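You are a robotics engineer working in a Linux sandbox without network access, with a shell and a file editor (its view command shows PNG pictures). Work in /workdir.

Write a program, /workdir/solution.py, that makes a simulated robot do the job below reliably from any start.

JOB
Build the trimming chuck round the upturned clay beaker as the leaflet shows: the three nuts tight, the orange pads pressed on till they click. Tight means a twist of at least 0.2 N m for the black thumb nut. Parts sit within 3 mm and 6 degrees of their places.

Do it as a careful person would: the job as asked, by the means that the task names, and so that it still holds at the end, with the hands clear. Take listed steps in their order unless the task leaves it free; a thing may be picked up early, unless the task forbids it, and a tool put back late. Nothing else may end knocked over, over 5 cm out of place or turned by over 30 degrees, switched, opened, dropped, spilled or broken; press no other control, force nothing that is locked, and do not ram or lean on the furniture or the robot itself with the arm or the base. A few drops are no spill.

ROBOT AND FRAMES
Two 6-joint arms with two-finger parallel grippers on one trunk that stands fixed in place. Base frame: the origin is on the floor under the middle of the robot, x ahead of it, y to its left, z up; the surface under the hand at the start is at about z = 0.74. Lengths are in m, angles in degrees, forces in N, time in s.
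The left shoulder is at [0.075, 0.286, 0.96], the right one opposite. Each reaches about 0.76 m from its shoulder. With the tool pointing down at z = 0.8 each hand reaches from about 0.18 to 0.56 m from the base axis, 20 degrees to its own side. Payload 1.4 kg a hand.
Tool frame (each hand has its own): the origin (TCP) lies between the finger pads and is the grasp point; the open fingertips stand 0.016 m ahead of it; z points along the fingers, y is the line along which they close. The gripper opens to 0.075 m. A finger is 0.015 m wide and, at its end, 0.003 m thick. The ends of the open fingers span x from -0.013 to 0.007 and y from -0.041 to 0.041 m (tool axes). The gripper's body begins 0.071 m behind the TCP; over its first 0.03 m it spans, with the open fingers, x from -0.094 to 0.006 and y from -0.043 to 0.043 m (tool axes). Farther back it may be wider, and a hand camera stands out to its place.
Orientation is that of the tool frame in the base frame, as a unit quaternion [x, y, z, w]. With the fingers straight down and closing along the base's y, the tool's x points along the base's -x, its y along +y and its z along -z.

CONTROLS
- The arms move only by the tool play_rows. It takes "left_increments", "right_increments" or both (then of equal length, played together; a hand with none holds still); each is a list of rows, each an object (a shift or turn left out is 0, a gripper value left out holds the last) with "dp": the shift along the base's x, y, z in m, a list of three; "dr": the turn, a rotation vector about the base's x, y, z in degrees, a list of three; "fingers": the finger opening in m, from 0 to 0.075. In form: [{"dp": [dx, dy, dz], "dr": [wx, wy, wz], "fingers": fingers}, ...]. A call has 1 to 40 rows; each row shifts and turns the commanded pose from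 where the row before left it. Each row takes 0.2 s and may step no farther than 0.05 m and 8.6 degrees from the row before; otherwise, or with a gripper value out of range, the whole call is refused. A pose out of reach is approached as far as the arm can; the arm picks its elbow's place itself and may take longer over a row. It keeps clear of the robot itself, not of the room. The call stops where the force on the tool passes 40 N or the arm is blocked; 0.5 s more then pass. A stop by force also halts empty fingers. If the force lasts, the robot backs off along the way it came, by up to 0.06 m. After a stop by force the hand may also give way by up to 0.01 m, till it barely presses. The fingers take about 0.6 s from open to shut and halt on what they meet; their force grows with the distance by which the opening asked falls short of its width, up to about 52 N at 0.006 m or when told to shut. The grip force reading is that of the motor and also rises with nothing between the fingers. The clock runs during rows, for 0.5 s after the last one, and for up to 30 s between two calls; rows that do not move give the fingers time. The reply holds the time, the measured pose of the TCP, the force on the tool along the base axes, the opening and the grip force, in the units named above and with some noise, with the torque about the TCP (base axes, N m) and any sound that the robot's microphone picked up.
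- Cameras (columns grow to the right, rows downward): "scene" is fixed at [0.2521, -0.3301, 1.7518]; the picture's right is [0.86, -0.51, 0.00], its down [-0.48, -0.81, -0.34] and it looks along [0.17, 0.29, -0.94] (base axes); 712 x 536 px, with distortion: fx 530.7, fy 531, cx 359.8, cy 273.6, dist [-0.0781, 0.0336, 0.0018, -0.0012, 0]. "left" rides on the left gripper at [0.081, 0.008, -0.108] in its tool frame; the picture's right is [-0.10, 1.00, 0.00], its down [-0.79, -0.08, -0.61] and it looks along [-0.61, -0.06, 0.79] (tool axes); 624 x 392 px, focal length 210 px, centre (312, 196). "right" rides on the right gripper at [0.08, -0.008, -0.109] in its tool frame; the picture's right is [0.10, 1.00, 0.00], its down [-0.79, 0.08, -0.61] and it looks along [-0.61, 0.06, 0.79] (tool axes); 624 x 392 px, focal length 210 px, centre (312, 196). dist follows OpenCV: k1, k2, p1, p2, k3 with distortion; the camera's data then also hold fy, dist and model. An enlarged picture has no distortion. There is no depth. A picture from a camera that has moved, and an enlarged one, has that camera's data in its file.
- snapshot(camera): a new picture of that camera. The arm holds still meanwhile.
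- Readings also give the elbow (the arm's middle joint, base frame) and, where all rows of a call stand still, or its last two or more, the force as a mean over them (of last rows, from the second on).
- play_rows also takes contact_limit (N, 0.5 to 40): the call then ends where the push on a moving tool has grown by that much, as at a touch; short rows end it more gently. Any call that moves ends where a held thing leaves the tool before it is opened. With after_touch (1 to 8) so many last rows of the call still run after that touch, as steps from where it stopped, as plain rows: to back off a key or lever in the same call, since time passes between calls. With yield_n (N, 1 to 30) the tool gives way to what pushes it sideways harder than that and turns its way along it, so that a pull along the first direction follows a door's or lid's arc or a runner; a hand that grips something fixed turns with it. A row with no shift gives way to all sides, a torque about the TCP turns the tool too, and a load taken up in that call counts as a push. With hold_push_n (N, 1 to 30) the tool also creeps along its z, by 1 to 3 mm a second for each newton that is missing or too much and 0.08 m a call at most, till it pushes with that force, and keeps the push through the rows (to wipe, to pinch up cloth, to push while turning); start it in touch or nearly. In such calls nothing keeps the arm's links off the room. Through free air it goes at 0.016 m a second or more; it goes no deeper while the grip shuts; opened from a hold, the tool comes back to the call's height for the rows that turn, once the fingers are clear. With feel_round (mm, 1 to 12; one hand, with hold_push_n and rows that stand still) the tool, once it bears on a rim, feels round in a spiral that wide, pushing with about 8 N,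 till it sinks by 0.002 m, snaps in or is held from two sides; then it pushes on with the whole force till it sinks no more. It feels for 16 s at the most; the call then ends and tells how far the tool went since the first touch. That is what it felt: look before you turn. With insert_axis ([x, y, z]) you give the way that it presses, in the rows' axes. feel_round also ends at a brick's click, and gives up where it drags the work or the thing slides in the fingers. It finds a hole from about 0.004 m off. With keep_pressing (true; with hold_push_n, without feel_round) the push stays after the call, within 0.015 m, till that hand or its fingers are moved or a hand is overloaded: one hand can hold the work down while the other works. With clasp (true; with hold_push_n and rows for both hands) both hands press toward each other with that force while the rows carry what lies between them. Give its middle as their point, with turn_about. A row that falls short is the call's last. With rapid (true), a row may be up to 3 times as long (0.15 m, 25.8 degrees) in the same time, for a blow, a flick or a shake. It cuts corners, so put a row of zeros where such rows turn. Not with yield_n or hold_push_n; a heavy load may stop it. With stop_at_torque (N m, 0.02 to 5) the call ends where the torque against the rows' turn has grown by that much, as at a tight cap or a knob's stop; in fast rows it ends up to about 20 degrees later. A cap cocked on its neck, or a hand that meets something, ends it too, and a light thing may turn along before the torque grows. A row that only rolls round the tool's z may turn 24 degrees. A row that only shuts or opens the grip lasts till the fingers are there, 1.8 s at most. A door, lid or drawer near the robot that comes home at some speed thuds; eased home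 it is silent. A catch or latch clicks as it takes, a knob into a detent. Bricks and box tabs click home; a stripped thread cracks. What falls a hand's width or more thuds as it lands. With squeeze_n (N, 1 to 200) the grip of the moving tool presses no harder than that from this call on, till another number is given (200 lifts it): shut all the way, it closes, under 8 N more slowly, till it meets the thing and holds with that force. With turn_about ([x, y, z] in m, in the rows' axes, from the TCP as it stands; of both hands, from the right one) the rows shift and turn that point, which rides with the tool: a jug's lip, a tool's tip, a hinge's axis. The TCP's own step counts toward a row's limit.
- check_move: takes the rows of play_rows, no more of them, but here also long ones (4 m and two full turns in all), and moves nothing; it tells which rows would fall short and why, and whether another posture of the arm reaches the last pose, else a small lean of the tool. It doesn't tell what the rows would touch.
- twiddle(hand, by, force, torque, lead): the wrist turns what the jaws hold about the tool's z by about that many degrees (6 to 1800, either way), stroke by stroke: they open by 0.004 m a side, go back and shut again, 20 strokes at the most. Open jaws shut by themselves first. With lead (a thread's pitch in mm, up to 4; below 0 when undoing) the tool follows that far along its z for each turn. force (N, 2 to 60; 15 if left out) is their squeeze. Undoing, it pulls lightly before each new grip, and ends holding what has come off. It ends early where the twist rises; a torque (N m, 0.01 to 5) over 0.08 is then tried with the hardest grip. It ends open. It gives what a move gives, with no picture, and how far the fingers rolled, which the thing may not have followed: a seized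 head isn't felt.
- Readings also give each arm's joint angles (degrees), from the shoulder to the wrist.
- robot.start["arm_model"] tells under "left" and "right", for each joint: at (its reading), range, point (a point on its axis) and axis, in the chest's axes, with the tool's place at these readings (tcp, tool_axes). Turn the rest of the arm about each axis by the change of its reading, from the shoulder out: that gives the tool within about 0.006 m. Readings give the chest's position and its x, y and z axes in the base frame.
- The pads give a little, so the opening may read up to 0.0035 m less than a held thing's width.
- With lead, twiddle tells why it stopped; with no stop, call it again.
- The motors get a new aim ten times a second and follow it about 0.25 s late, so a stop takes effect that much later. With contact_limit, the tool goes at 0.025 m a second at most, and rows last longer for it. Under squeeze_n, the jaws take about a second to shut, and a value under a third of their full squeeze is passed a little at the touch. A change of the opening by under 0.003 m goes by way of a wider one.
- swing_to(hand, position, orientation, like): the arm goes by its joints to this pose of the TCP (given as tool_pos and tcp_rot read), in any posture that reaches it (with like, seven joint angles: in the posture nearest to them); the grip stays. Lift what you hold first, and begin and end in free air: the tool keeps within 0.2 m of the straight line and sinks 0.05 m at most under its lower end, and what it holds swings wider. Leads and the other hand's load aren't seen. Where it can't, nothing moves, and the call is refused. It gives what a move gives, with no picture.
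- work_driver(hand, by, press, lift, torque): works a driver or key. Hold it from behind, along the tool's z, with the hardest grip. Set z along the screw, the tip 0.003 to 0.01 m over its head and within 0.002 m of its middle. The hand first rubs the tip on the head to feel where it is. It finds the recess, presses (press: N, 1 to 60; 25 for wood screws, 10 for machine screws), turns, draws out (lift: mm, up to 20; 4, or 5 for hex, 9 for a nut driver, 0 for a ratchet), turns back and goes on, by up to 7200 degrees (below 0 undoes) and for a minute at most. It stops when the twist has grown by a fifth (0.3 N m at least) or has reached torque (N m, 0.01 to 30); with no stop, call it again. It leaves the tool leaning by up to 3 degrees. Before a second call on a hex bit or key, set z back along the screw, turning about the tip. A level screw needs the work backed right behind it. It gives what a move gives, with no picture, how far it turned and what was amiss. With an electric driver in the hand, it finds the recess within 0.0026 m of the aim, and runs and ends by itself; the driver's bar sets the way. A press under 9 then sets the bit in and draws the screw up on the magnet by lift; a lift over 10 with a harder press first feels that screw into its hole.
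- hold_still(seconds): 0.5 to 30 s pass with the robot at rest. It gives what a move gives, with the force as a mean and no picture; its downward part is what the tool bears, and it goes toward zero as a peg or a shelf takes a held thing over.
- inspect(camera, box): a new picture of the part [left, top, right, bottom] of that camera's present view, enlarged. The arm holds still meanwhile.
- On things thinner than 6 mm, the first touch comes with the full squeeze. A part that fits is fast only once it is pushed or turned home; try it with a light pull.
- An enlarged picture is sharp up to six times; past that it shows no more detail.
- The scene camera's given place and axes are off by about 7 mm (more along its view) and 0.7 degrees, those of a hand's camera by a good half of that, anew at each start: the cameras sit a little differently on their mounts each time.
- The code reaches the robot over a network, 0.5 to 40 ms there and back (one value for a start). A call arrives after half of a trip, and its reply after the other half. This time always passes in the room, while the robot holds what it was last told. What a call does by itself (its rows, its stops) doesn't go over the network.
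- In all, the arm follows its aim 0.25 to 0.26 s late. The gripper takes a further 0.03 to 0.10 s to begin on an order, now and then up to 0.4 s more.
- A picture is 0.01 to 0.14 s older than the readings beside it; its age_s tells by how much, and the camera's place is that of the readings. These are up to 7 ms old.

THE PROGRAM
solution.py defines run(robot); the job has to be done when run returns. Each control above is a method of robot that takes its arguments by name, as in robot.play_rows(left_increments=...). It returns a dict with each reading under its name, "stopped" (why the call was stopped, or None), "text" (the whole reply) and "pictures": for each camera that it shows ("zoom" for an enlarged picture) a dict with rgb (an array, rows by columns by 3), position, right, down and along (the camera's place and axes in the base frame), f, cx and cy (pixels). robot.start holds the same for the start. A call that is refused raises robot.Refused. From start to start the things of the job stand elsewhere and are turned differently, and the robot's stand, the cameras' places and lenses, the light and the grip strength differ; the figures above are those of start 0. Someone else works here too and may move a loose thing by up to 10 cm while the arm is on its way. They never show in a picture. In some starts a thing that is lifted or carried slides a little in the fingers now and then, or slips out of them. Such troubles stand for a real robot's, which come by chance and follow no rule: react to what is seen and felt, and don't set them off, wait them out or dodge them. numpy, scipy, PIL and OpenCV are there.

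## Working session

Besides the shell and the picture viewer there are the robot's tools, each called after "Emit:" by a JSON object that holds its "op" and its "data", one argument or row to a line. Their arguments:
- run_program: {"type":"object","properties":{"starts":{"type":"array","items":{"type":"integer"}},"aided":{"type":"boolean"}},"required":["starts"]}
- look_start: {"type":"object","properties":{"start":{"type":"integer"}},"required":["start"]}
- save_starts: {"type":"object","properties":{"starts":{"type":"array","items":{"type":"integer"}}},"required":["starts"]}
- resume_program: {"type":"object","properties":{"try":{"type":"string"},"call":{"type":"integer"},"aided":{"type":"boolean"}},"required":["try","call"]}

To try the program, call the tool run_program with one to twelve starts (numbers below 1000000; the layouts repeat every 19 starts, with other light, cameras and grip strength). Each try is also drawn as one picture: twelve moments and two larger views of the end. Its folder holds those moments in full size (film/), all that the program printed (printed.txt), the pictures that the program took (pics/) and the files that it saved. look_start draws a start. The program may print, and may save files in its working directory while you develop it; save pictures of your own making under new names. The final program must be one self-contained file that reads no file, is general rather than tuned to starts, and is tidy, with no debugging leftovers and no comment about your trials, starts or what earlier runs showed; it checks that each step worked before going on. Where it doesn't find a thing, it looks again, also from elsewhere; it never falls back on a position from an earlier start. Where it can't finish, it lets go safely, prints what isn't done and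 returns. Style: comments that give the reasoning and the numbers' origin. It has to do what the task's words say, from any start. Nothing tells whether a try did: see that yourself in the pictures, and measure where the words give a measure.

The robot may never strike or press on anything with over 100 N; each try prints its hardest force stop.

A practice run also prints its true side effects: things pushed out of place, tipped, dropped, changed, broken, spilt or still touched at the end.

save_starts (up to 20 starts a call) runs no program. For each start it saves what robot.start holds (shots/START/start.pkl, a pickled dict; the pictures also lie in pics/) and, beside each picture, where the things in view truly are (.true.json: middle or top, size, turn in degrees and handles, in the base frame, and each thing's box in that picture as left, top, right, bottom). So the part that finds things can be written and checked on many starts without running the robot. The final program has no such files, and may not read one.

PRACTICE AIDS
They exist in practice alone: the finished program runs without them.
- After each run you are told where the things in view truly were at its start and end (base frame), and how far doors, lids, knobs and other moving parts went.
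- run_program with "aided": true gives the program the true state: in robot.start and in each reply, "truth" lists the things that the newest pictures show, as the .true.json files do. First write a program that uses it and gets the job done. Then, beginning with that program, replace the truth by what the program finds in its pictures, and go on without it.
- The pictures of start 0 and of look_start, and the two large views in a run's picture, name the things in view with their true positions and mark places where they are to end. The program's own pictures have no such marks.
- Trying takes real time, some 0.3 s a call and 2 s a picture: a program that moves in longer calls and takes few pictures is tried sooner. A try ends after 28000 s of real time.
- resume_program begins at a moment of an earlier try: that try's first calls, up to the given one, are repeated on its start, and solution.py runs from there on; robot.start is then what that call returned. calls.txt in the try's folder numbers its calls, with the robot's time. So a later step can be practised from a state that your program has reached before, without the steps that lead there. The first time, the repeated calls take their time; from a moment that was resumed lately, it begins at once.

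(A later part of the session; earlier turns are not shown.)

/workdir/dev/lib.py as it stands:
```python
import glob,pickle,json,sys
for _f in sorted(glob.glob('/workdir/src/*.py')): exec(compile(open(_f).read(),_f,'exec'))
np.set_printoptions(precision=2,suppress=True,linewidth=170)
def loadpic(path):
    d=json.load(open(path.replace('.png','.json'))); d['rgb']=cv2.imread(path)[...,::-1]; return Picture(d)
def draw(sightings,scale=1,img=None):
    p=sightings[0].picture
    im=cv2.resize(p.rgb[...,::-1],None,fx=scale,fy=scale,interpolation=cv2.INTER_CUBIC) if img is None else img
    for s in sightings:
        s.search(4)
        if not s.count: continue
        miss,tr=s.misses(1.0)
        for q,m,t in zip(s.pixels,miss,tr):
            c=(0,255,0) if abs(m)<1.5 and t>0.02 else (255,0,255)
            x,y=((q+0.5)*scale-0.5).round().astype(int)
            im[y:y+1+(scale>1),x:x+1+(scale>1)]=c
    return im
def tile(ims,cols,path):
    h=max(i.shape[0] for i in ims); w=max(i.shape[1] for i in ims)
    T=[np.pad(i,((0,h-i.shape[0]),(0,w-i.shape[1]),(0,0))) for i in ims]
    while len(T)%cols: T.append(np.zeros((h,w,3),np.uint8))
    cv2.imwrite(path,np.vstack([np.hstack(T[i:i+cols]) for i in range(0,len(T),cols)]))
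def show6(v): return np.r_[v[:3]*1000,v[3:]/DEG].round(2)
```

```bash
cd /workdir; ls; wc -l src/*.py *.py; cat solution.py; cat h2.py; cat h.py; cat lib.py
```

```text
dev
pics
runs
shots
solution.py
src
start0
tmp
  210 src/10_geom.py
  217 src/20_fit.py
  152 src/30_parts.py
  229 src/40_arm.py
  205 src/50_room.py
  146 src/60_eyes.py
  202 src/65_survey.py
  312 src/70_moves.py
  282 src/80_job.py
    5 solution.py
 1960 total
import sys; sys.path.insert(0,'/workdir/dev')
from h2 import *
def run(robot):
    print(os.getcwd())
    H=start(robot); H.build()cat: h2.py: No such file or directory
cat: h.py: No such file or directory
cat: lib.py: No such file or directory
```

```bash
cd /workdir; cat src/10_geom.py src/20_fit.py
```

```text
import functools
import itertools

import cv2
import numpy as np
from scipy import ndimage
from scipy.linalg import block_diag
from scipy.spatial import ConvexHull
from scipy.spatial.transform import Rotation

MM = 0.001
DEG = np.pi / 180
UP = np.array([0.0, 0.0, 1.0])


# ---------------------------------------------------------------- poses

def rot(vector):
    """Rotation matrix of a rotation vector."""
    return cv2.Rodrigues(np.asarray(vector, float))[0]


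def rotvec(matrix):
    return Rotation.from_matrix(matrix).as_rotvec()


def frame(position=(0, 0, 0), axes=None):
    pose = np.eye(4)
    pose[:3, 3] = position
    if axes is not None:
        pose[:3, :3] = axes
    return pose


def upright(x, y, z, yaw=0.0):
    return frame((x, y, z), rot(UP * yaw))


def inverse(pose):
    axes = pose[:3, :3].T
    return frame(-axes @ pose[:3, 3], axes)


def carry(pose, points):
    return np.asarray(points) @ pose[:3, :3].T + pose[:3, 3]


def nudged(pose, step):
    """The pose shifted by step[:3] and turned about its own origin by step[3:]."""
    return frame(pose[:3, 3] + step[:3], rot(step[3:]) @ pose[:3, :3])


def shifted(pose, shift):
    return frame(pose[:3, 3] + shift, pose[:3, :3])


def raised(pose, height):
    return shifted(pose, UP * height)


def gap(pose, base):
    """The step that nudges base into pose."""
    return np.r_[pose[:3, 3] - base[:3, 3], rotvec(pose[:3, :3] @ base[:3, :3].T)]


def heading(pose):
    return np.arctan2(pose[1, 0], pose[0, 0])


def tilt(pose):
    return np.arccos(np.clip(pose[2, 2], -1, 1))


def wrap(angle):
    return (angle + np.pi) % (2 * np.pi) - np.pi


def norm(vector):
    return np.linalg.norm(vector, axis=-1)


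def unit(vector):
    return vector / np.maximum(norm(vector), 1e-12)[..., None]


def apart(a, b):
    """Level distance between two poses."""
    return norm(a[:2, 3] - b[:2, 3])


# ---------------------------------------------------------------- shapes

class Convex:
    """A convex solid, kept as the planes that bound it."""

    def __init__(self, points):
        self.points = np.asarray(points, float)
        self.planes = np.unique(ConvexHull(self.points).equations.round(7), axis=0)
        self.middle = (self.points.min(0) + self.points.max(0)) / 2
        self.reach = norm(self.points - self.middle).max()

    def distance(self, points):
        """Distance of points from the solid (a little short beside its edges)."""
        return (points @ self.planes[:, :3].T + self.planes[:, 3]).max(-1)

    def hides(self, points, eye, grow):
        """Whether the solid, grown by that much, lies between each point and the eye."""
        start = points @ self.planes[:, :3].T + self.planes[:, 3] - grow
        rate = (eye - points) @ self.planes[:, :3].T
        rate = np.where(np.abs(rate) < 1e-12, 1e-12, rate)
        cross = -start / rate
        enter = np.where(rate < 0, cross, 0).max(1)
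        leave = np.where(rate > 0, cross, 1).min(1)
        return enter < leave


def corners(xs, ys, zs):
    return np.array(list(itertools.product(xs, ys, zs)), float)


def ring(radius, height, count):
    angle = np.arange(count) * 2 * np.pi / count
    return np.c_[radius * np.cos(angle), radius * np.sin(angle), np.full(count, height)]


class Shape:
    """A part as its visible edges and the convex solids that it is made of.

    The builders take millimetres and an optional place within the part.
    """

    def __init__(self):
        self.circles, self.flanks, self.lines, self.solids = [], [], [], []

    def turned(self, profile, rims, at=np.eye(4)):
        """A body of revolution from (radius, height) pairs; rims index its sharp ones."""
        profile = np.array(profile, float) * MM
        self.circles += [(at, *profile[i]) for i in rims]
        for low, high in zip(profile, profile[1:]):
            if high[1] > low[1]:
                self.solids.append(Convex(carry(at, np.r_[ring(*low, 24), ring(*high, 24)])))
            if high[1] - low[1] > 2.4 * MM:
                self.flanks.append((at, *low, *high))
        return self

    def hole(self, radius, height, at=np.eye(4)):
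        self.circles.append((at, radius * MM, height * MM))
        return self

    def block(self, xs, ys, zs, at=np.eye(4)):
        points = corners(xs, ys, zs) * MM
        self.solids.append(Convex(carry(at, points)))
        for a, b in itertools.combinations(points, 2):
            if np.count_nonzero(a - b) == 1:
                self.lines.append(carry(at, [a, b]))
        return self

    def bounds(self):
        points = np.concatenate([solid.points for solid in self.solids])
        return points.min(0), points.max(0)

    @property
    def height(self):
        return self.bounds[1][2]

    @property
    def middle(self):
        return sum(self.bounds) / 2

    @property
    def reach(self):
        return (self.bounds[1] - self.bounds[0]).max() * 0.6

    def edges(self, eye, step):
        """Points a step apart on every edge and outline seen from eye, and their tangents."""
        points, tangents = [], []
        for at, radius, height in self.circles:
            circle = ring(radius, height, int(np.clip(2 * np.pi * radius / step, 16, 700)))
            points.append(carry(at, circle))
            tangents.append(np.cross(UP, circle) / radius @ at[:3, :3].T)
        lines = list(self.lines)
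        for at, r0, z0, r1, z1 in self.flanks:
            # The outline of a cone is where its normal is square to the line of sight.
            x, y, z = carry(inverse(at), eye)
            cosine = (r0 + (z - z0) * (r1 - r0) / (z1 - z0)) / max(np.hypot(x, y), 1e-9)
            if abs(cosine) < 0.98:
                for angle in np.arctan2(y, x) + np.array([-1, 1]) * np.arccos(cosine):
                    c, s = np.cos(angle), np.sin(angle)
                    lines.append(carry(at, [[r0 * c, r0 * s, z0], [r1 * c, r1 * s, z1]]))
        for a, b in lines:
            count = int(np.clip(norm(b - a) / step, 1, 200))
            points.append(a + np.outer((np.arange(count) + 0.5) / count, b - a))
            tangents.append(np.tile(unit(b - a), (count, 1)))
        return np.concatenate(points), np.concatenate(tangents)


def hidden(points, eye, blockers):
    """Which points are covered; blockers are (solids, pose, margin)."""
    covered = np.zeros(len(points), bool)
    for solids, pose, grow in blockers:
        back = inverse(pose)
        local, source = carry(back, points), carry(back, eye)
        rays = unit(local - source)
        for solid in solids:
            near = norm(np.cross(rays, solid.middle - source)) < solid.reach + 2 * abs(grow)
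            near &= ~covered
            if near.any():
                covered[near] = solid.hides(local[near], source, grow)
    return covered


# ---------------------------------------------------------------- fitting shapes to pictures

class Picture:
    """An enlarged (hence undistorted) picture and the camera pose that came with it."""

    def __init__(self, data):
        self.rgb = np.ascontiguousarray(data["rgb"])
        self.f = float(data["f"])
        self.centre = np.array([data["cx"], data["cy"]]) - 0.5  # pixel indices, not corners
        u, _, vt = np.linalg.svd(np.array([data["right"], data["down"], data["along"]]).T)
        self.given = frame(data["position"], u @ vt)
        self.size = np.array(self.rgb.shape[1::-1])
        # The root lifts edges between dark things (nut, fingers) nearer to those of light ones.
        self.tone = cv2.GaussianBlur(16 * np.sqrt(self.rgb.astype(np.float32) + 8), (0, 0), 0.8)

    def grain(self):
        """Which way edges run; doubled angles count alike from either side and cancel clutter."""
        dx, dy = (cv2.Sobel(self.tone, cv2.CV_32F, *d, scale=1 / 8) for d in ((1, 0), (0, 1)))
        xx, xy, yy = (dx * dx).sum(2), (dx * dy).sum(2), (dy * dy).sum(2)
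        grain = np.dstack([xx - yy, 2 * xy]) / (xx + yy + (2 * Sighting.FAINT) ** 2)[..., None]
        return 2 * cv2.GaussianBlur(grain, (0, 0), 2)   # an edge two pixels off still counts

    def project(self, camera, points):
        local = carry(inverse(camera), points)
        depth = np.maximum(local[..., 2], 1e-3)
        return local[..., :2] / depth[..., None] * self.f + self.centre, depth

    def rays(self, camera, pixels):
        flat = (np.asarray(pixels, float) - self.centre) / self.f
        return np.concatenate([flat, np.ones_like(flat[..., :1])], -1) @ camera[:3, :3].T

    def ground(self, camera, pixels, height):
        """Where the rays through pixels meet the level plane at that height."""
        rays = self.rays(camera, pixels)
        return camera[:3, 3] + rays * ((height - camera[2, 3]) / rays[..., 2])[..., None]

    def inside(self, pixels, border=3):
        return ((pixels >= border) & (pixels < self.size - border)).all(-1)

    def steps(self, pixels, normals, reach):
        """Strength of the colour step at each whole offset up to reach along the normals."""
        offsets = np.arange(-reach - 1, reach + 2)
        line = pixels[:, None] + offsets[None, :, None] * normals[:, None]
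        along = normals[:, None, ::-1] * [1, -1]
        colour = sum(cv2.remap(self.tone, (line + k * along).astype(np.float32), None,
                               cv2.INTER_LINEAR, borderMode=cv2.BORDER_REPLICATE)
                     for k in (-1.5, 0, 1.5)) / 3
        return norm(colour[:, 2:] - colour[:, :-2]) / 2


class Unknown:
    """A pose to be fitted: its first guess within its parent, and the doubt (covariance) of that."""

    def __init__(self, guess, doubt=None, parent=None):
        self.local = self.guess = guess
        self.doubt = self.spread = doubt
        self.parent = parent

    @property
    def pose(self):
        return self.parent.pose @ self.local if self.parent else self.local

    def chain(self):
        """This pose and those it rides on, as far as they are free to change."""
        return ([] if self.doubt is None else [self]) + (self.parent.chain() if self.parent else [])


def doubt(shift, turn):
    """Covariance of a pose from its likely error in millimetres and degrees."""
    error = np.r_[np.broadcast_to(shift, 3) * MM, np.broadcast_to(turn, 3) * DEG]
    return np.diag(error ** 2 + 1e-12)


class Sighting:
    """One shape in one picture: ties the pose of a camera to the pose of a thing."""

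    FAINT = 2.2  # colour step per pixel that the grain of a picture seldom reaches

    def __init__(self, picture, camera, shape, thing, blockers=lambda: ()):
        self.picture, self.camera, self.shape, self.thing = picture, camera, shape, thing
        self.blockers = blockers
        self.count, self.matched = 0, 0

    def trace(self, spacing=4.0):
        """Lay out the edge points that should be visible at the present poses."""
        picture, camera, pose = self.picture, self.camera.pose, self.thing.pose
        eye = camera[:3, 3]
        step = spacing * norm(pose[:3, 3] - eye) / picture.f
        local, tangents = self.shape.edges(carry(inverse(pose), eye), step)
        points = carry(pose, local)
        pixels, depth = picture.project(camera, points)
        ahead = picture.project(camera, points + 1e-4 * tangents @ pose[:3, :3].T)[0]
        keep = picture.inside(pixels) & (depth > 0.02)
        blockers = [(self.shape.solids, pose, -0.05 * MM), *self.blockers()]
        keep[keep] = ~hidden(points[keep], eye, blockers)
        self.local, self.pixels = local[keep], pixels[keep]
        self.normals = unit(ahead - pixels)[keep][:, ::-1] * [1, -1]
        self.count = len(self.local)

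    def search(self, reach):
        """Note every colour step within reach of each edge point."""
        self.trace()
        self.matched = 0
        if self.count:
            steps = self.picture.steps(self.pixels, self.normals, reach + 1)
            before, here, after = steps[:, :-2], steps[:, 1:-1], steps[:, 2:]
            peak = (here >= before) & (here > after) & (here > self.FAINT)
            bend = np.minimum(before - 2 * here + after, -1e-6)
            self.offsets = np.arange(-reach, reach + 1) + np.clip((before - after) / bend / 2, -1, 1)
            self.worth = peak * here ** 2 / (here ** 2 + (2 * self.FAINT) ** 2)

    def moved(self):
        """How far each point has gone along its normal since it was traced."""
        pixels = self.picture.project(self.camera.pose, carry(self.thing.pose, self.local))[0]
        return ((pixels - self.pixels) * self.normals).sum(1)

    def blur(self):
        """The likely error (pixels) of the worst placed point."""
        unknowns = list(dict.fromkeys(self.thing.chain() + self.camera.chain()))
        slopes = self.slopes(unknowns)
        return np.sqrt(((slopes @ block_diag(*(u.spread for u in unknowns))) * slopes).sum(1).max())

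    def misses(self, width):
        """Each point's distance (pixels) from its likeliest step, and the trust in that pairing."""
        miss = self.offsets - self.moved()[:, None]
        trust = self.worth / (1 + (miss / width) ** 2) ** 2
        best = np.arange(self.count), trust.argmax(1)
        return miss[best], trust[best]

    def slopes(self, unknowns):
        """How far each point moves along its normal as each of the unknowns is nudged."""
        camera = self.camera.pose
        points = carry(self.thing.pose, self.local)
        local = carry(inverse(camera), points)
        radial = (self.normals * local[:, :2]).sum(1) / local[:, 2]
        pull = np.c_[self.normals, -radial] * (self.picture.f / local[:, 2:]) @ camera[:3, :3].T
        slopes = np.zeros((self.count, len(unknowns), 6))
        for sign, end in ((1, self.thing), (-1, self.camera)):
            for link in end.chain():
                axes = link.parent.pose[:3, :3] if link.parent else np.eye(3)
                lever = np.cross(points - link.pose[:3, 3], pull)
                slopes[:, unknowns.index(link)] += sign * np.c_[pull @ axes, lever @ axes]
        return slopes.reshape(self.count, -1)

    @property
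    def share(self):
        return self.matched / max(self.count, 1)


def solve(sightings, pairing):
    """One Gauss-Newton step for all poses; pairing gives a sighting's misses and their weights."""
    unknowns = list(dict.fromkeys(u for s in sightings for u in s.thing.chain() + s.camera.chain()))
    normal = block_diag(*(np.linalg.inv(u.doubt) for u in unknowns))
    force = normal @ np.concatenate([gap(u.guess, u.local) for u in unknowns])
    for sighting in (s for s in sightings if s.count):
        miss, weight = pairing(sighting)
        slopes = sighting.slopes(unknowns)
        normal += slopes.T @ (slopes * weight[:, None])
        force += slopes.T @ (weight * miss)
    scale = np.outer(*[np.diag(normal) ** -0.5] * 2)
    spread = np.linalg.inv(normal * scale) * scale
    step = spread @ force
    for i, unknown in enumerate(unknowns):
        own = slice(6 * i, 6 * i + 6)
        unknown.local, unknown.spread = nudged(unknown.local, step[own]), spread[own, own]


def adjust(sightings, widths=(6, 3, 1.5, 1.0)):
    """Fit all poses at once: robust least squares on the edges, from coarse to fine."""
    def pairing(sighting):
        miss, trust = sighting.misses(width)
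        sighting.matched = int(((np.abs(miss) < 1.5) & (trust > 0.02)).sum())
        # Neighbouring points share their errors, so some ten count as one.
        return miss, trust / (10 * (0.4 * width) ** 2)

    for width in widths:
        for sighting in sightings:
            sighting.search(int(2.5 * width + 2))
        for _ in range(4):
            solve(sightings, pairing)


def align(sightings):
    """Bring each shape roughly onto its picture, searching as far as its doubt calls for."""
    def pairing(sighting):
        wanted = shifts.get(sighting)
        if wanted is None:
            return np.zeros(sighting.count), np.zeros(sighting.count)
        return sighting.normals @ wanted - sighting.moved(), np.full(sighting.count, 0.3 / sighting.count)

    shifts = {}
    for sighting in sightings:
        sighting.trace(spacing=6.0)
        if sighting.count >= 8:
            shift, score = best_shift(sighting, int(min(3 * sighting.blur() + 6, 200)))
            if score > 0.25:
                shifts[sighting] = shift
    for _ in range(2):
        solve(sightings, pairing)


def best_shift(sighting, reach):
    """The picture shift (pixels) that lays a shape best on edges running its way, and how well."""
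    sighting.trace(spacing=6.0)
    if sighting.count < 8:
        return np.zeros(2), 0.0
    normals = sighting.normals
    field = np.pad(sighting.picture.grain, ((reach, reach), (reach, reach), (0, 0)))
    wanted = np.c_[normals[:, 0] ** 2 - normals[:, 1] ** 2, 2 * normals.prod(1)].astype(np.float32)
    score = np.zeros((2 * reach + 1, 2 * reach + 1), np.float32)
    for (x, y), way in zip(sighting.pixels.round().astype(int), wanted):
        score += field[y:y + 2 * reach + 1, x:x + 2 * reach + 1] @ way
    y, x = np.unravel_index(score.argmax(), score.shape)
    return np.array([x, y]) - reach, float(score.max()) / sighting.count
```

```bash
cd /workdir; cat src/30_parts.py src/40_arm.py
```

```text
# ---------------------------------------------------------------- the parts and the hand
# Sizes are the kit's own, in millimetres, taken from enlarged pictures of each part.
# A part's origin is the middle of its underside; the slider's lies under its socket,
# with x running to its stud hole. The plate's origin is the middle of its face.

TABLE = 0.74
PLATE_FACE = TABLE + 36 * MM
STUD_CIRCLE = 92.6 * MM
STUD_HEIGHT = 24 * MM
SLIDER_SPAN = 42.4 * MM     # from the socket to the stud hole
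SLIDER_BAR = 11.8 * MM
SOCKET_MOUTH = 22 * MM
SOCKET_FLOOR = 4 * MM
PIN_HOLE = 14 * MM          # depth of the plate's centre hole
RACK_HOLES = [frame((x * MM, 0, 5 * MM)) for x in (-66, -22, 22, 66)]
ROD_COLLAR = 59 * MM        # top of the collar, on which the pad comes to rest
SLOTS = [upright(0, 0, 0, k * 120 * DEG) for k in range(3)]


def plate_shape():
    shape = Shape().turned([(112, -15.5), (112, 0)], [0, 1]).hole(6.6, 0)
    for slot in SLOTS:
        for side in (-1, 1):
            shape.block((62.7, 106.9), (12.5 * side, 16.5 * side), (0, 4), slot)
        shape.turned([(2.9, 0), (2.9, 23), (1.9, 24)], [2], slot @ frame((STUD_CIRCLE, 0, 0)))
    return shape


SHAPES = {
    "plate": plate_shape(),
    "slider": Shape().turned([(10.6, 0), (10.6, 20.7), (9.1, 22.2)], [0, 1, 2]).hole(5.2, 22.2)
                     .block((9.2, 56.2), (-11.9, 11.9), (0, 11.6))
                     .hole(3.6, 11.6, frame((SLIDER_SPAN, 0, 0))),
    "nut": Shape().turned([(7, 0), (7, 3), (13.3, 3), (13.6, 4), (13.6, 13), (13, 14)], [2, 5]).hole(3.4, 14),
    "pin": Shape().turned([(5, 0), (6, 1), (6, 45), (5, 46)], [1, 2, 3]),
    "cone": Shape().turned([(29.6, 0), (29.6, 10), (21.1, 24)], [0, 2]).hole(6.3, 24),
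    "beaker": Shape().turned([(35.7, 0), (26.6, 103), (26.1, 105)], [0, 2]),
    "rod": Shape().turned([(3, 0), (4, 1), (4, 55), (7.5, 55), (7.5, 59), (4, 59), (4, 71), (3, 72)],
                          [1, 3, 4, 6, 7]),
    "pad": Shape().turned([(17, 0), (19, 2), (19, 16), (17, 18)], [0, 1, 2, 3]),
    "spinner": Shape().turned([(21, 0), (21, 5), (10, 7.5), (10, 18), (8.5, 19.4)], [0, 1, 2, 4]),
    "rack": Shape().block((-82, 82), (-20, 20), (0, 25)),
}

# How each part is held: width between the fingers, height of the fingertips over its
# underside (mm), and squeeze (N). The tips stay above whatever the part is set into or
# between; the damp clay gets a light grip.
GRIPS = {
    "slider": (21.2, 13.5, 200), "nut": (27.0, 3.5, 200), "pin": (12.0, 29.0, 200),
    "cone": (59.2, 3.0, 200), "beaker": (58.0, 72.0, 40), "rod": (8.0, 60.5, 200),
    "pad": (38.0, 4.0, 200), "spinner": (20.0, 9.0, 200),
}
WIDE_OPEN = 0.075
RELEASE = 4 * MM    # how far each finger stands off a part that has been let go
PAD_MIDDLE = np.array([-1.5, 0, 7]) * MM    # tool frame: the middle of the fingers' narrow ends
FINGER_ENDS = np.array([[6.5, 0, 16], [-5, 0, 16]]) * MM
# A finger's sections from its tip back: tool z, far edge's x, thickness.
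FINGER = [(16, -5, 2.6), (-13, -27, 7.7), (-46, -58, 21), (-59, -94, 25), (-73, -94, 25)]


def finger_outline():
    """The edges of the open fingers that the hand's own camera sees against the room."""
    shape = Shape()
    inner = [(-5, 0, 14), (-8.7, 0, 10), (-16.1, 0, 2), (-21.6, 0, -6), (-26.3, 0, -14)]
    outer = [(6, 2.5, 14), (6, 3.4, 10), (6, 7.7, -14), (6, 21, -46)]
    for side in (-1, 1):
        for edge in ([(4, 0, 14)] + inner, outer):
            points = (np.array(edge) * MM + [0, WIDE_OPEN / 2, 0]) * [1, side, 1]
            shape.lines += list(zip(points, points[1:]))
    return shape


@functools.lru_cache(None)
def hand_solids(opening_mm, side):
    """Fingers, gripper body, wrist, camera and camera stalk, in the tool frame."""
    pieces = [[(x, sign * (opening_mm / 2 + y), z) for z, far, thick in ends
               for x in (6.5, far) for y in (0, thick)]
              for sign in (-1, 1) for ends in zip(FINGER, FINGER[1:])]
    across = 9 if side == "left" else -9
    cube = corners((-13, 13), (-13, 13), (-13, 13)) @ rot([0, -37.7 * DEG, 0]).T
    pieces += [corners((-94, 6), (-46, 46), (-97, -71)),
               np.r_[ring(31, -95, 8), ring(36, -135, 8), ring(36, -205, 8)] + [-44, 0, 0],
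               cube + [91.5, across, -124],
               corners((-15, 85), (0, across), (-133, -121))]
    return [Convex(np.array(piece) * MM) for piece in pieces]


def skin(solids, step):
    """Points about a step apart on the solids' surfaces."""
    found = []
    for solid in solids:
        for corner in solid.points[ConvexHull(solid.points).simplices]:
            n = int(norm(corner - np.roll(corner, 1, 0)).max() / step * 1.5) + 1
            i, j = np.tril_indices(n + 1)
            found.append(np.c_[n - i, j, i - j] / n @ corner)
    points = np.concatenate(found)
    cells = (points / step).round() @ [1, 1e3, 1e6]
    thinned = points[np.unique(cells, return_index=True)[1]]
    return np.concatenate([thinned] + [s.points for s in solids if len(s.points) <= 16])


@functools.lru_cache(None)
def hand_skin(opening_mm, side):
    solids = hand_solids(opening_mm, side)
    return np.r_[skin([solids[0], solids[4]], 4 * MM), skin(solids, 11 * MM)]


@functools.lru_cache(None)
def part_skin(kind, step):
    return skin(SHAPES[kind].solids, step)


class Thing:
    """A part, where it is believed to be, and how sure that is."""

    def __init__(self, kind, pose, spread=None):
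        self.kind, self.pose, self.spread = kind, pose, spread
        self.shape = SHAPES[kind]
        self.fitted = False     # built into the chuck
        self.slot = None

    @property
    def place(self):
        return self.pose[:3, 3]

    @property
    def middle(self):
        return carry(self.pose, self.shape.middle)


def tool_axes(azimuth, pitch, roll=0.0):
    """Fingers pointing down, leant by pitch toward azimuth, then rolled about themselves."""
    return rot(UP * azimuth) @ rot([0, -pitch, 0]) @ np.diag([-1.0, 1, -1]) @ rot(UP * roll)


def open_for(kind, spare=7 * MM):
    """The opening that leaves that much on each side of a part."""
    return min(GRIPS[kind][0] * MM + 2 * spare, WIDE_OPEN)


def azimuth_of(tool):
    return np.arctan2(-tool[..., 0, 1], tool[..., 1, 1])


def grip_pose(kind, pose, azimuth, pitch):
    """The tool pose that holds an upright part with its axis through the middle of the pads."""
    axes = tool_axes(azimuth, pitch)
    position = pose[:3, 3] - axes @ PAD_MIDDLE
    position[2] = pose[2, 3] + GRIPS[kind][1] * MM - (FINGER_ENDS @ axes[2]).min()
    return frame(position, axes)


# ---------------------------------------------------------------- the arms

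class Trouble(Exception):
    """A step did not work out; the text says how."""


class Linkage:
    """Closed-form kinematics of one arm, from the lengths in the robot's own arm model."""

    def __init__(self, model, chest):
        used = [0, 1, 3, 4, 5, 6]   # the model's third joint does not exist on this arm
        points = np.array(model["point"])[used] + chest
        axes = unit(np.array(model["axis"])[used])
        self.limits = np.array(model["range"])[used] * DEG
        self.base = points[0] * [1, 1, 0]
        out = unit((points[3] - self.base) * [1, 1, 0])
        tool = frame(np.array(model["tcp"]) + chest, np.array(model["tool_axes"]).T)
        wrist = points[4] + axes[4] * ((points[5] - points[4]) @ axes[4])
        self.wrist = carry(inverse(tool), wrist)
        self.shoulder = np.array([(points[1] - self.base) @ out, points[1][2]])
        self.links = norm(np.diff([*points[1:4], wrist], axis=0))
        # The readings of the model's own pose fix the zero and the sense of every joint.
        across = np.cross(UP, out)
        self.sense = np.sign([axes[0] @ UP, *(axes[1:4] @ across), axes[4] @ out,
                              axes[5] @ tool[:3, 2]])
        self.zero = 0.0
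        self.zero = np.array(model["at"])[used] * DEG - self.solve(tool)[0]

    def solve(self, poses):
        """Joint angles for tool poses, with the joints' points and axes and the spare reach."""
        z, y = poses[..., :3, 2], poses[..., :3, 1]
        wrist = poses[..., :3, :3] @ self.wrist + poses[..., :3, 3]
        out = unit((wrist - self.base) * [1, 1, 0])
        across = np.cross(UP, out)

        def dot(a, b):
            return (a * b).sum(-1)

        def in_plane(angle):
            return np.sin(angle)[..., None] * out + np.cos(angle)[..., None] * UP

        last = unit(z - dot(z, across)[..., None] * across)
        shoulder = self.base + self.shoulder[0] * out + self.shoulder[1] * UP
        fourth = wrist - self.links[2] * last
        line = fourth - shoulder
        upper, fore, span = self.links[0], self.links[1], norm(line)
        bend = np.arccos(np.clip((span ** 2 - upper ** 2 - fore ** 2) / (2 * upper * fore), -1, 1))
        lift = (np.arctan2(dot(line, out), line[..., 2])
                - np.arctan2(fore * np.sin(bend), upper + fore * np.cos(bend)))
        dip = np.pi - np.arctan2(dot(last, out), -last[..., 2])
        swivel = np.cross(last, across)
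        side = np.cross(swivel, z)
        angles = np.stack([np.arctan2(out[..., 1], out[..., 0]), lift, bend, dip - lift - bend,
                           np.arcsin(dot(z, across)),
                           np.arctan2(dot(np.cross(side, y), z), dot(side, y))], -1)
        points = [self.base + 0 * out, shoulder, shoulder + upper * in_plane(lift), fourth, wrist, wrist]
        axes = [UP + 0 * out, across, across, across, swivel, z]
        return (angles * self.sense + self.zero, np.stack(points, -2), np.stack(axes, -2),
                upper + fore - span)

    def room(self, poses):
        """How far inside the workspace poses lie (m); a degree of a joint counts as 2 mm."""
        angles, _, _, spare = self.solve(poses)
        inside = np.minimum(angles - self.limits[:, 0], self.limits[:, 1] - angles)
        inside[..., 2] = self.limits[2, 1] - angles[..., 2]    # a straight elbow is in spare
        return np.minimum(spare, inside.min(-1) / DEG * 2 * MM)


class Arm:
    """One arm: its commands, and a Kalman filter on where its tool truly is.

    The tool's true pose differs from the reading by a shift and turn of the whole arm, an
    offset in each joint, sag in the three pitch joints, and a rest that changes with posture.
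    """

    REST = doubt(1.2, 0.35)

    def __init__(self, robot, side):
        self.robot, self.side = robot, side
        start = robot.start
        self.linkage = Linkage(start["arm_model"][side], np.array(start["chest position"]))
        self.error = np.zeros(21)
        # Sized by the stated errors: a centimetre for the whole, degrees in the wrist.
        self.covariance = block_diag(
            doubt((12, 12, 4), (0.3, 0.3, 0.7)),
            np.diag((np.array([0.7, 0.7, 1, 2, 2, 2, 1.5, 2, 6]) * DEG) ** 2), self.REST)
        self.angles = None
        self.take(start)
        self.command = self.reading
        self.given_mount = inverse(self.reading) @ Picture(start["pictures"][side]).given
        self.mount = self.given_mount
        self.held = self.grip = self.grip_spread = None
        self.heard, self.calibrated = "", False

    def take(self, reply):
        side = self.side
        self.opening = reply[side + "_gripper_width"]
        self.force = np.array(reply[side + "_ft_force"])
        self.torque = np.array(reply[side + "_ft_torque"])
        self.note(frame(reply[side + "_tool_pos"],
                        Rotation.from_quat(reply[side + "_tcp_rot"]).as_matrix()))

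    def note(self, reading):
        """Take in a new reading; the more the joints moved, the less the old rest says."""
        angles = self.linkage.solve(reading)[0]
        if self.angles is not None:
            kept = np.r_[np.ones(15), np.full(6, np.exp(-norm(angles - self.angles) / (25 * DEG)))]
            self.error *= kept
            self.covariance *= np.outer(kept, kept)
            self.covariance[15:, 15:] += self.REST * (1 - kept[-1] ** 2)
        self.reading, self.angles = reading, angles

    def effect(self, reading):
        """How each entry of the error nudges the tool at that reading (or those readings)."""
        angles, points, axes, _ = self.linkage.solve(reading)
        tip = reading[..., None, :3, 3]
        joints = np.concatenate([np.cross(axes, tip - points), axes], -1)
        whole = np.eye(6) + np.zeros_like(joints)
        whole[..., 3:, :3] = np.cross(np.eye(3), tip - points[..., 1:2, :])
        weight = (points[..., 4:5, :] + tip) / 2
        levers = (np.cross(UP, weight - points[..., 1:4, :]) * axes[..., 1:2, :]).sum(-1)
        kept = np.exp(-norm(angles - self.angles) / (25 * DEG))[..., None, None]
        rows = [whole, joints, joints[..., 1:4, :] * levers[..., None], kept * np.eye(6)]
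        return np.concatenate(rows, -2).swapaxes(-1, -2)

    @property
    def pose(self):
        return nudged(self.reading, self.effect(self.reading) @ self.error)

    @property
    def spread(self):
        effect = self.effect(self.reading)
        return effect @ self.covariance @ effect.T

    def learn(self, tool):
        """Fold a fit of the tool's pose, begun from pose and spread, into the filter."""
        gain = self.covariance @ self.effect(self.reading).T @ np.linalg.inv(tool.doubt)
        self.error += gain @ gap(tool.local, tool.guess)
        self.covariance -= gain @ (tool.doubt - tool.spread) @ gain.T
        self.covariance[15:, 15:] += doubt(0.1, 0.03)   # readings are steady to 0.1 mm

    def as_read(self, pose):
        """The reading at which the tool will truly be at that pose."""
        reading = pose
        for _ in range(2):
            reading = nudged(pose, -self.effect(reading) @ self.error)
        return reading

    def roughly_as_read(self, poses):
        """The same for many poses at once, good enough to judge their reach."""
        poses = np.array(poses)
        step = self.effect(poses) @ self.error
        turn = Rotation.from_rotvec(-step[..., 3:].reshape(-1, 3)).as_matrix()
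        poses[..., :3, 3] -= step[..., :3]
        poses[..., :3, :3] = turn.reshape(*poses.shape[:-2], 3, 3) @ poses[..., :3, :3]
        return poses

    def room(self, poses):
        return self.linkage.room(self.roughly_as_read(poses))

    def solids(self, opening=None):
        return hand_solids(round((self.opening if opening is None else opening) / MM), self.side)

    def skin(self, opening=None):
        opening = self.opening if opening is None else opening
        return hand_skin(2 * round(opening / MM / 2), self.side)

    def bearing(self, place):
        """Direction and distance of a place from the arm's base."""
        way = np.asarray(place)[..., :2] - self.linkage.base[:2]
        return np.arctan2(way[..., 1], way[..., 0]), norm(way)

    def play(self, commands, fingers=None, **options):
        """Send command poses (as read), one a row; whether the arm went through them all."""
        rows, last = [], self.command
        for command in commands:
            step = gap(command, last)
            parts = int(max(norm(step[:3]) / 0.049, norm(step[3:]) / (8.5 * DEG))) + 1
            row = {"dp": (step[:3] / parts).tolist(), "dr": (step[3:] / DEG / parts).tolist()}
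            if fingers is not None:
                row["fingers"] = float(np.clip(fingers, 0, WIDE_OPEN))
            rows += [row] * parts
            last = command
        for first in range(0, len(rows), 40):
            reply = self.robot.play_rows(**{self.side + "_increments": rows[first:first + 40]},
                                         **options)
            self.take(reply)
            self.heard += "".join(line for line in reply["text"].split("\n") if "heard" in line)
            if reply["stopped"] or "out of reach" in reply["text"]:
                # The controller has dropped the rest and goes on from where the tool got to.
                self.command = self.reading
                return False
        self.command = last
        return True

    def reach_for(self, poses, fingers=None, **options):
        """Go through true poses; a last row of rest lets the arm catch up."""
        commands = [self.as_read(pose) for pose in poses]
        return self.play(commands + commands[-1:], fingers, **options)

    def follow(self, poses, fingers=None):
        """The same through free air, where the reading also tells what is truly commanded.

        Part of the lag is friction, which turns with the motion, so only a share is believed;
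        least in height, where the lag has to tell a touch.
        """
        if not self.reach_for(poses, fingers):
            raise Trouble(f"the {self.side} arm was stopped on its way")
        self.command = nudged(self.command, self.lag * [0.4, 0.4, 0.15, 0.4, 0.4, 0.4])

    def glide(self, pose, step=6 * MM, fingers=None):
        """A short straight move."""
        self.follow(between(self.pose, pose, step), fingers)

    @property
    def lag(self):
        return gap(self.reading, self.command)

    def set_fingers(self, opening, **options):
        self.play([self.command] * 2, opening, **options)


def between(start, end, step, turn=6 * DEG):
    """Poses along the straight way, the end included."""
    way = gap(end, start)
    count = int(max(norm(way[:3]) / step, norm(way[3:]) / turn)) + 1
    return [nudged(start, way * (i + 1) / count) for i in range(count)]
```

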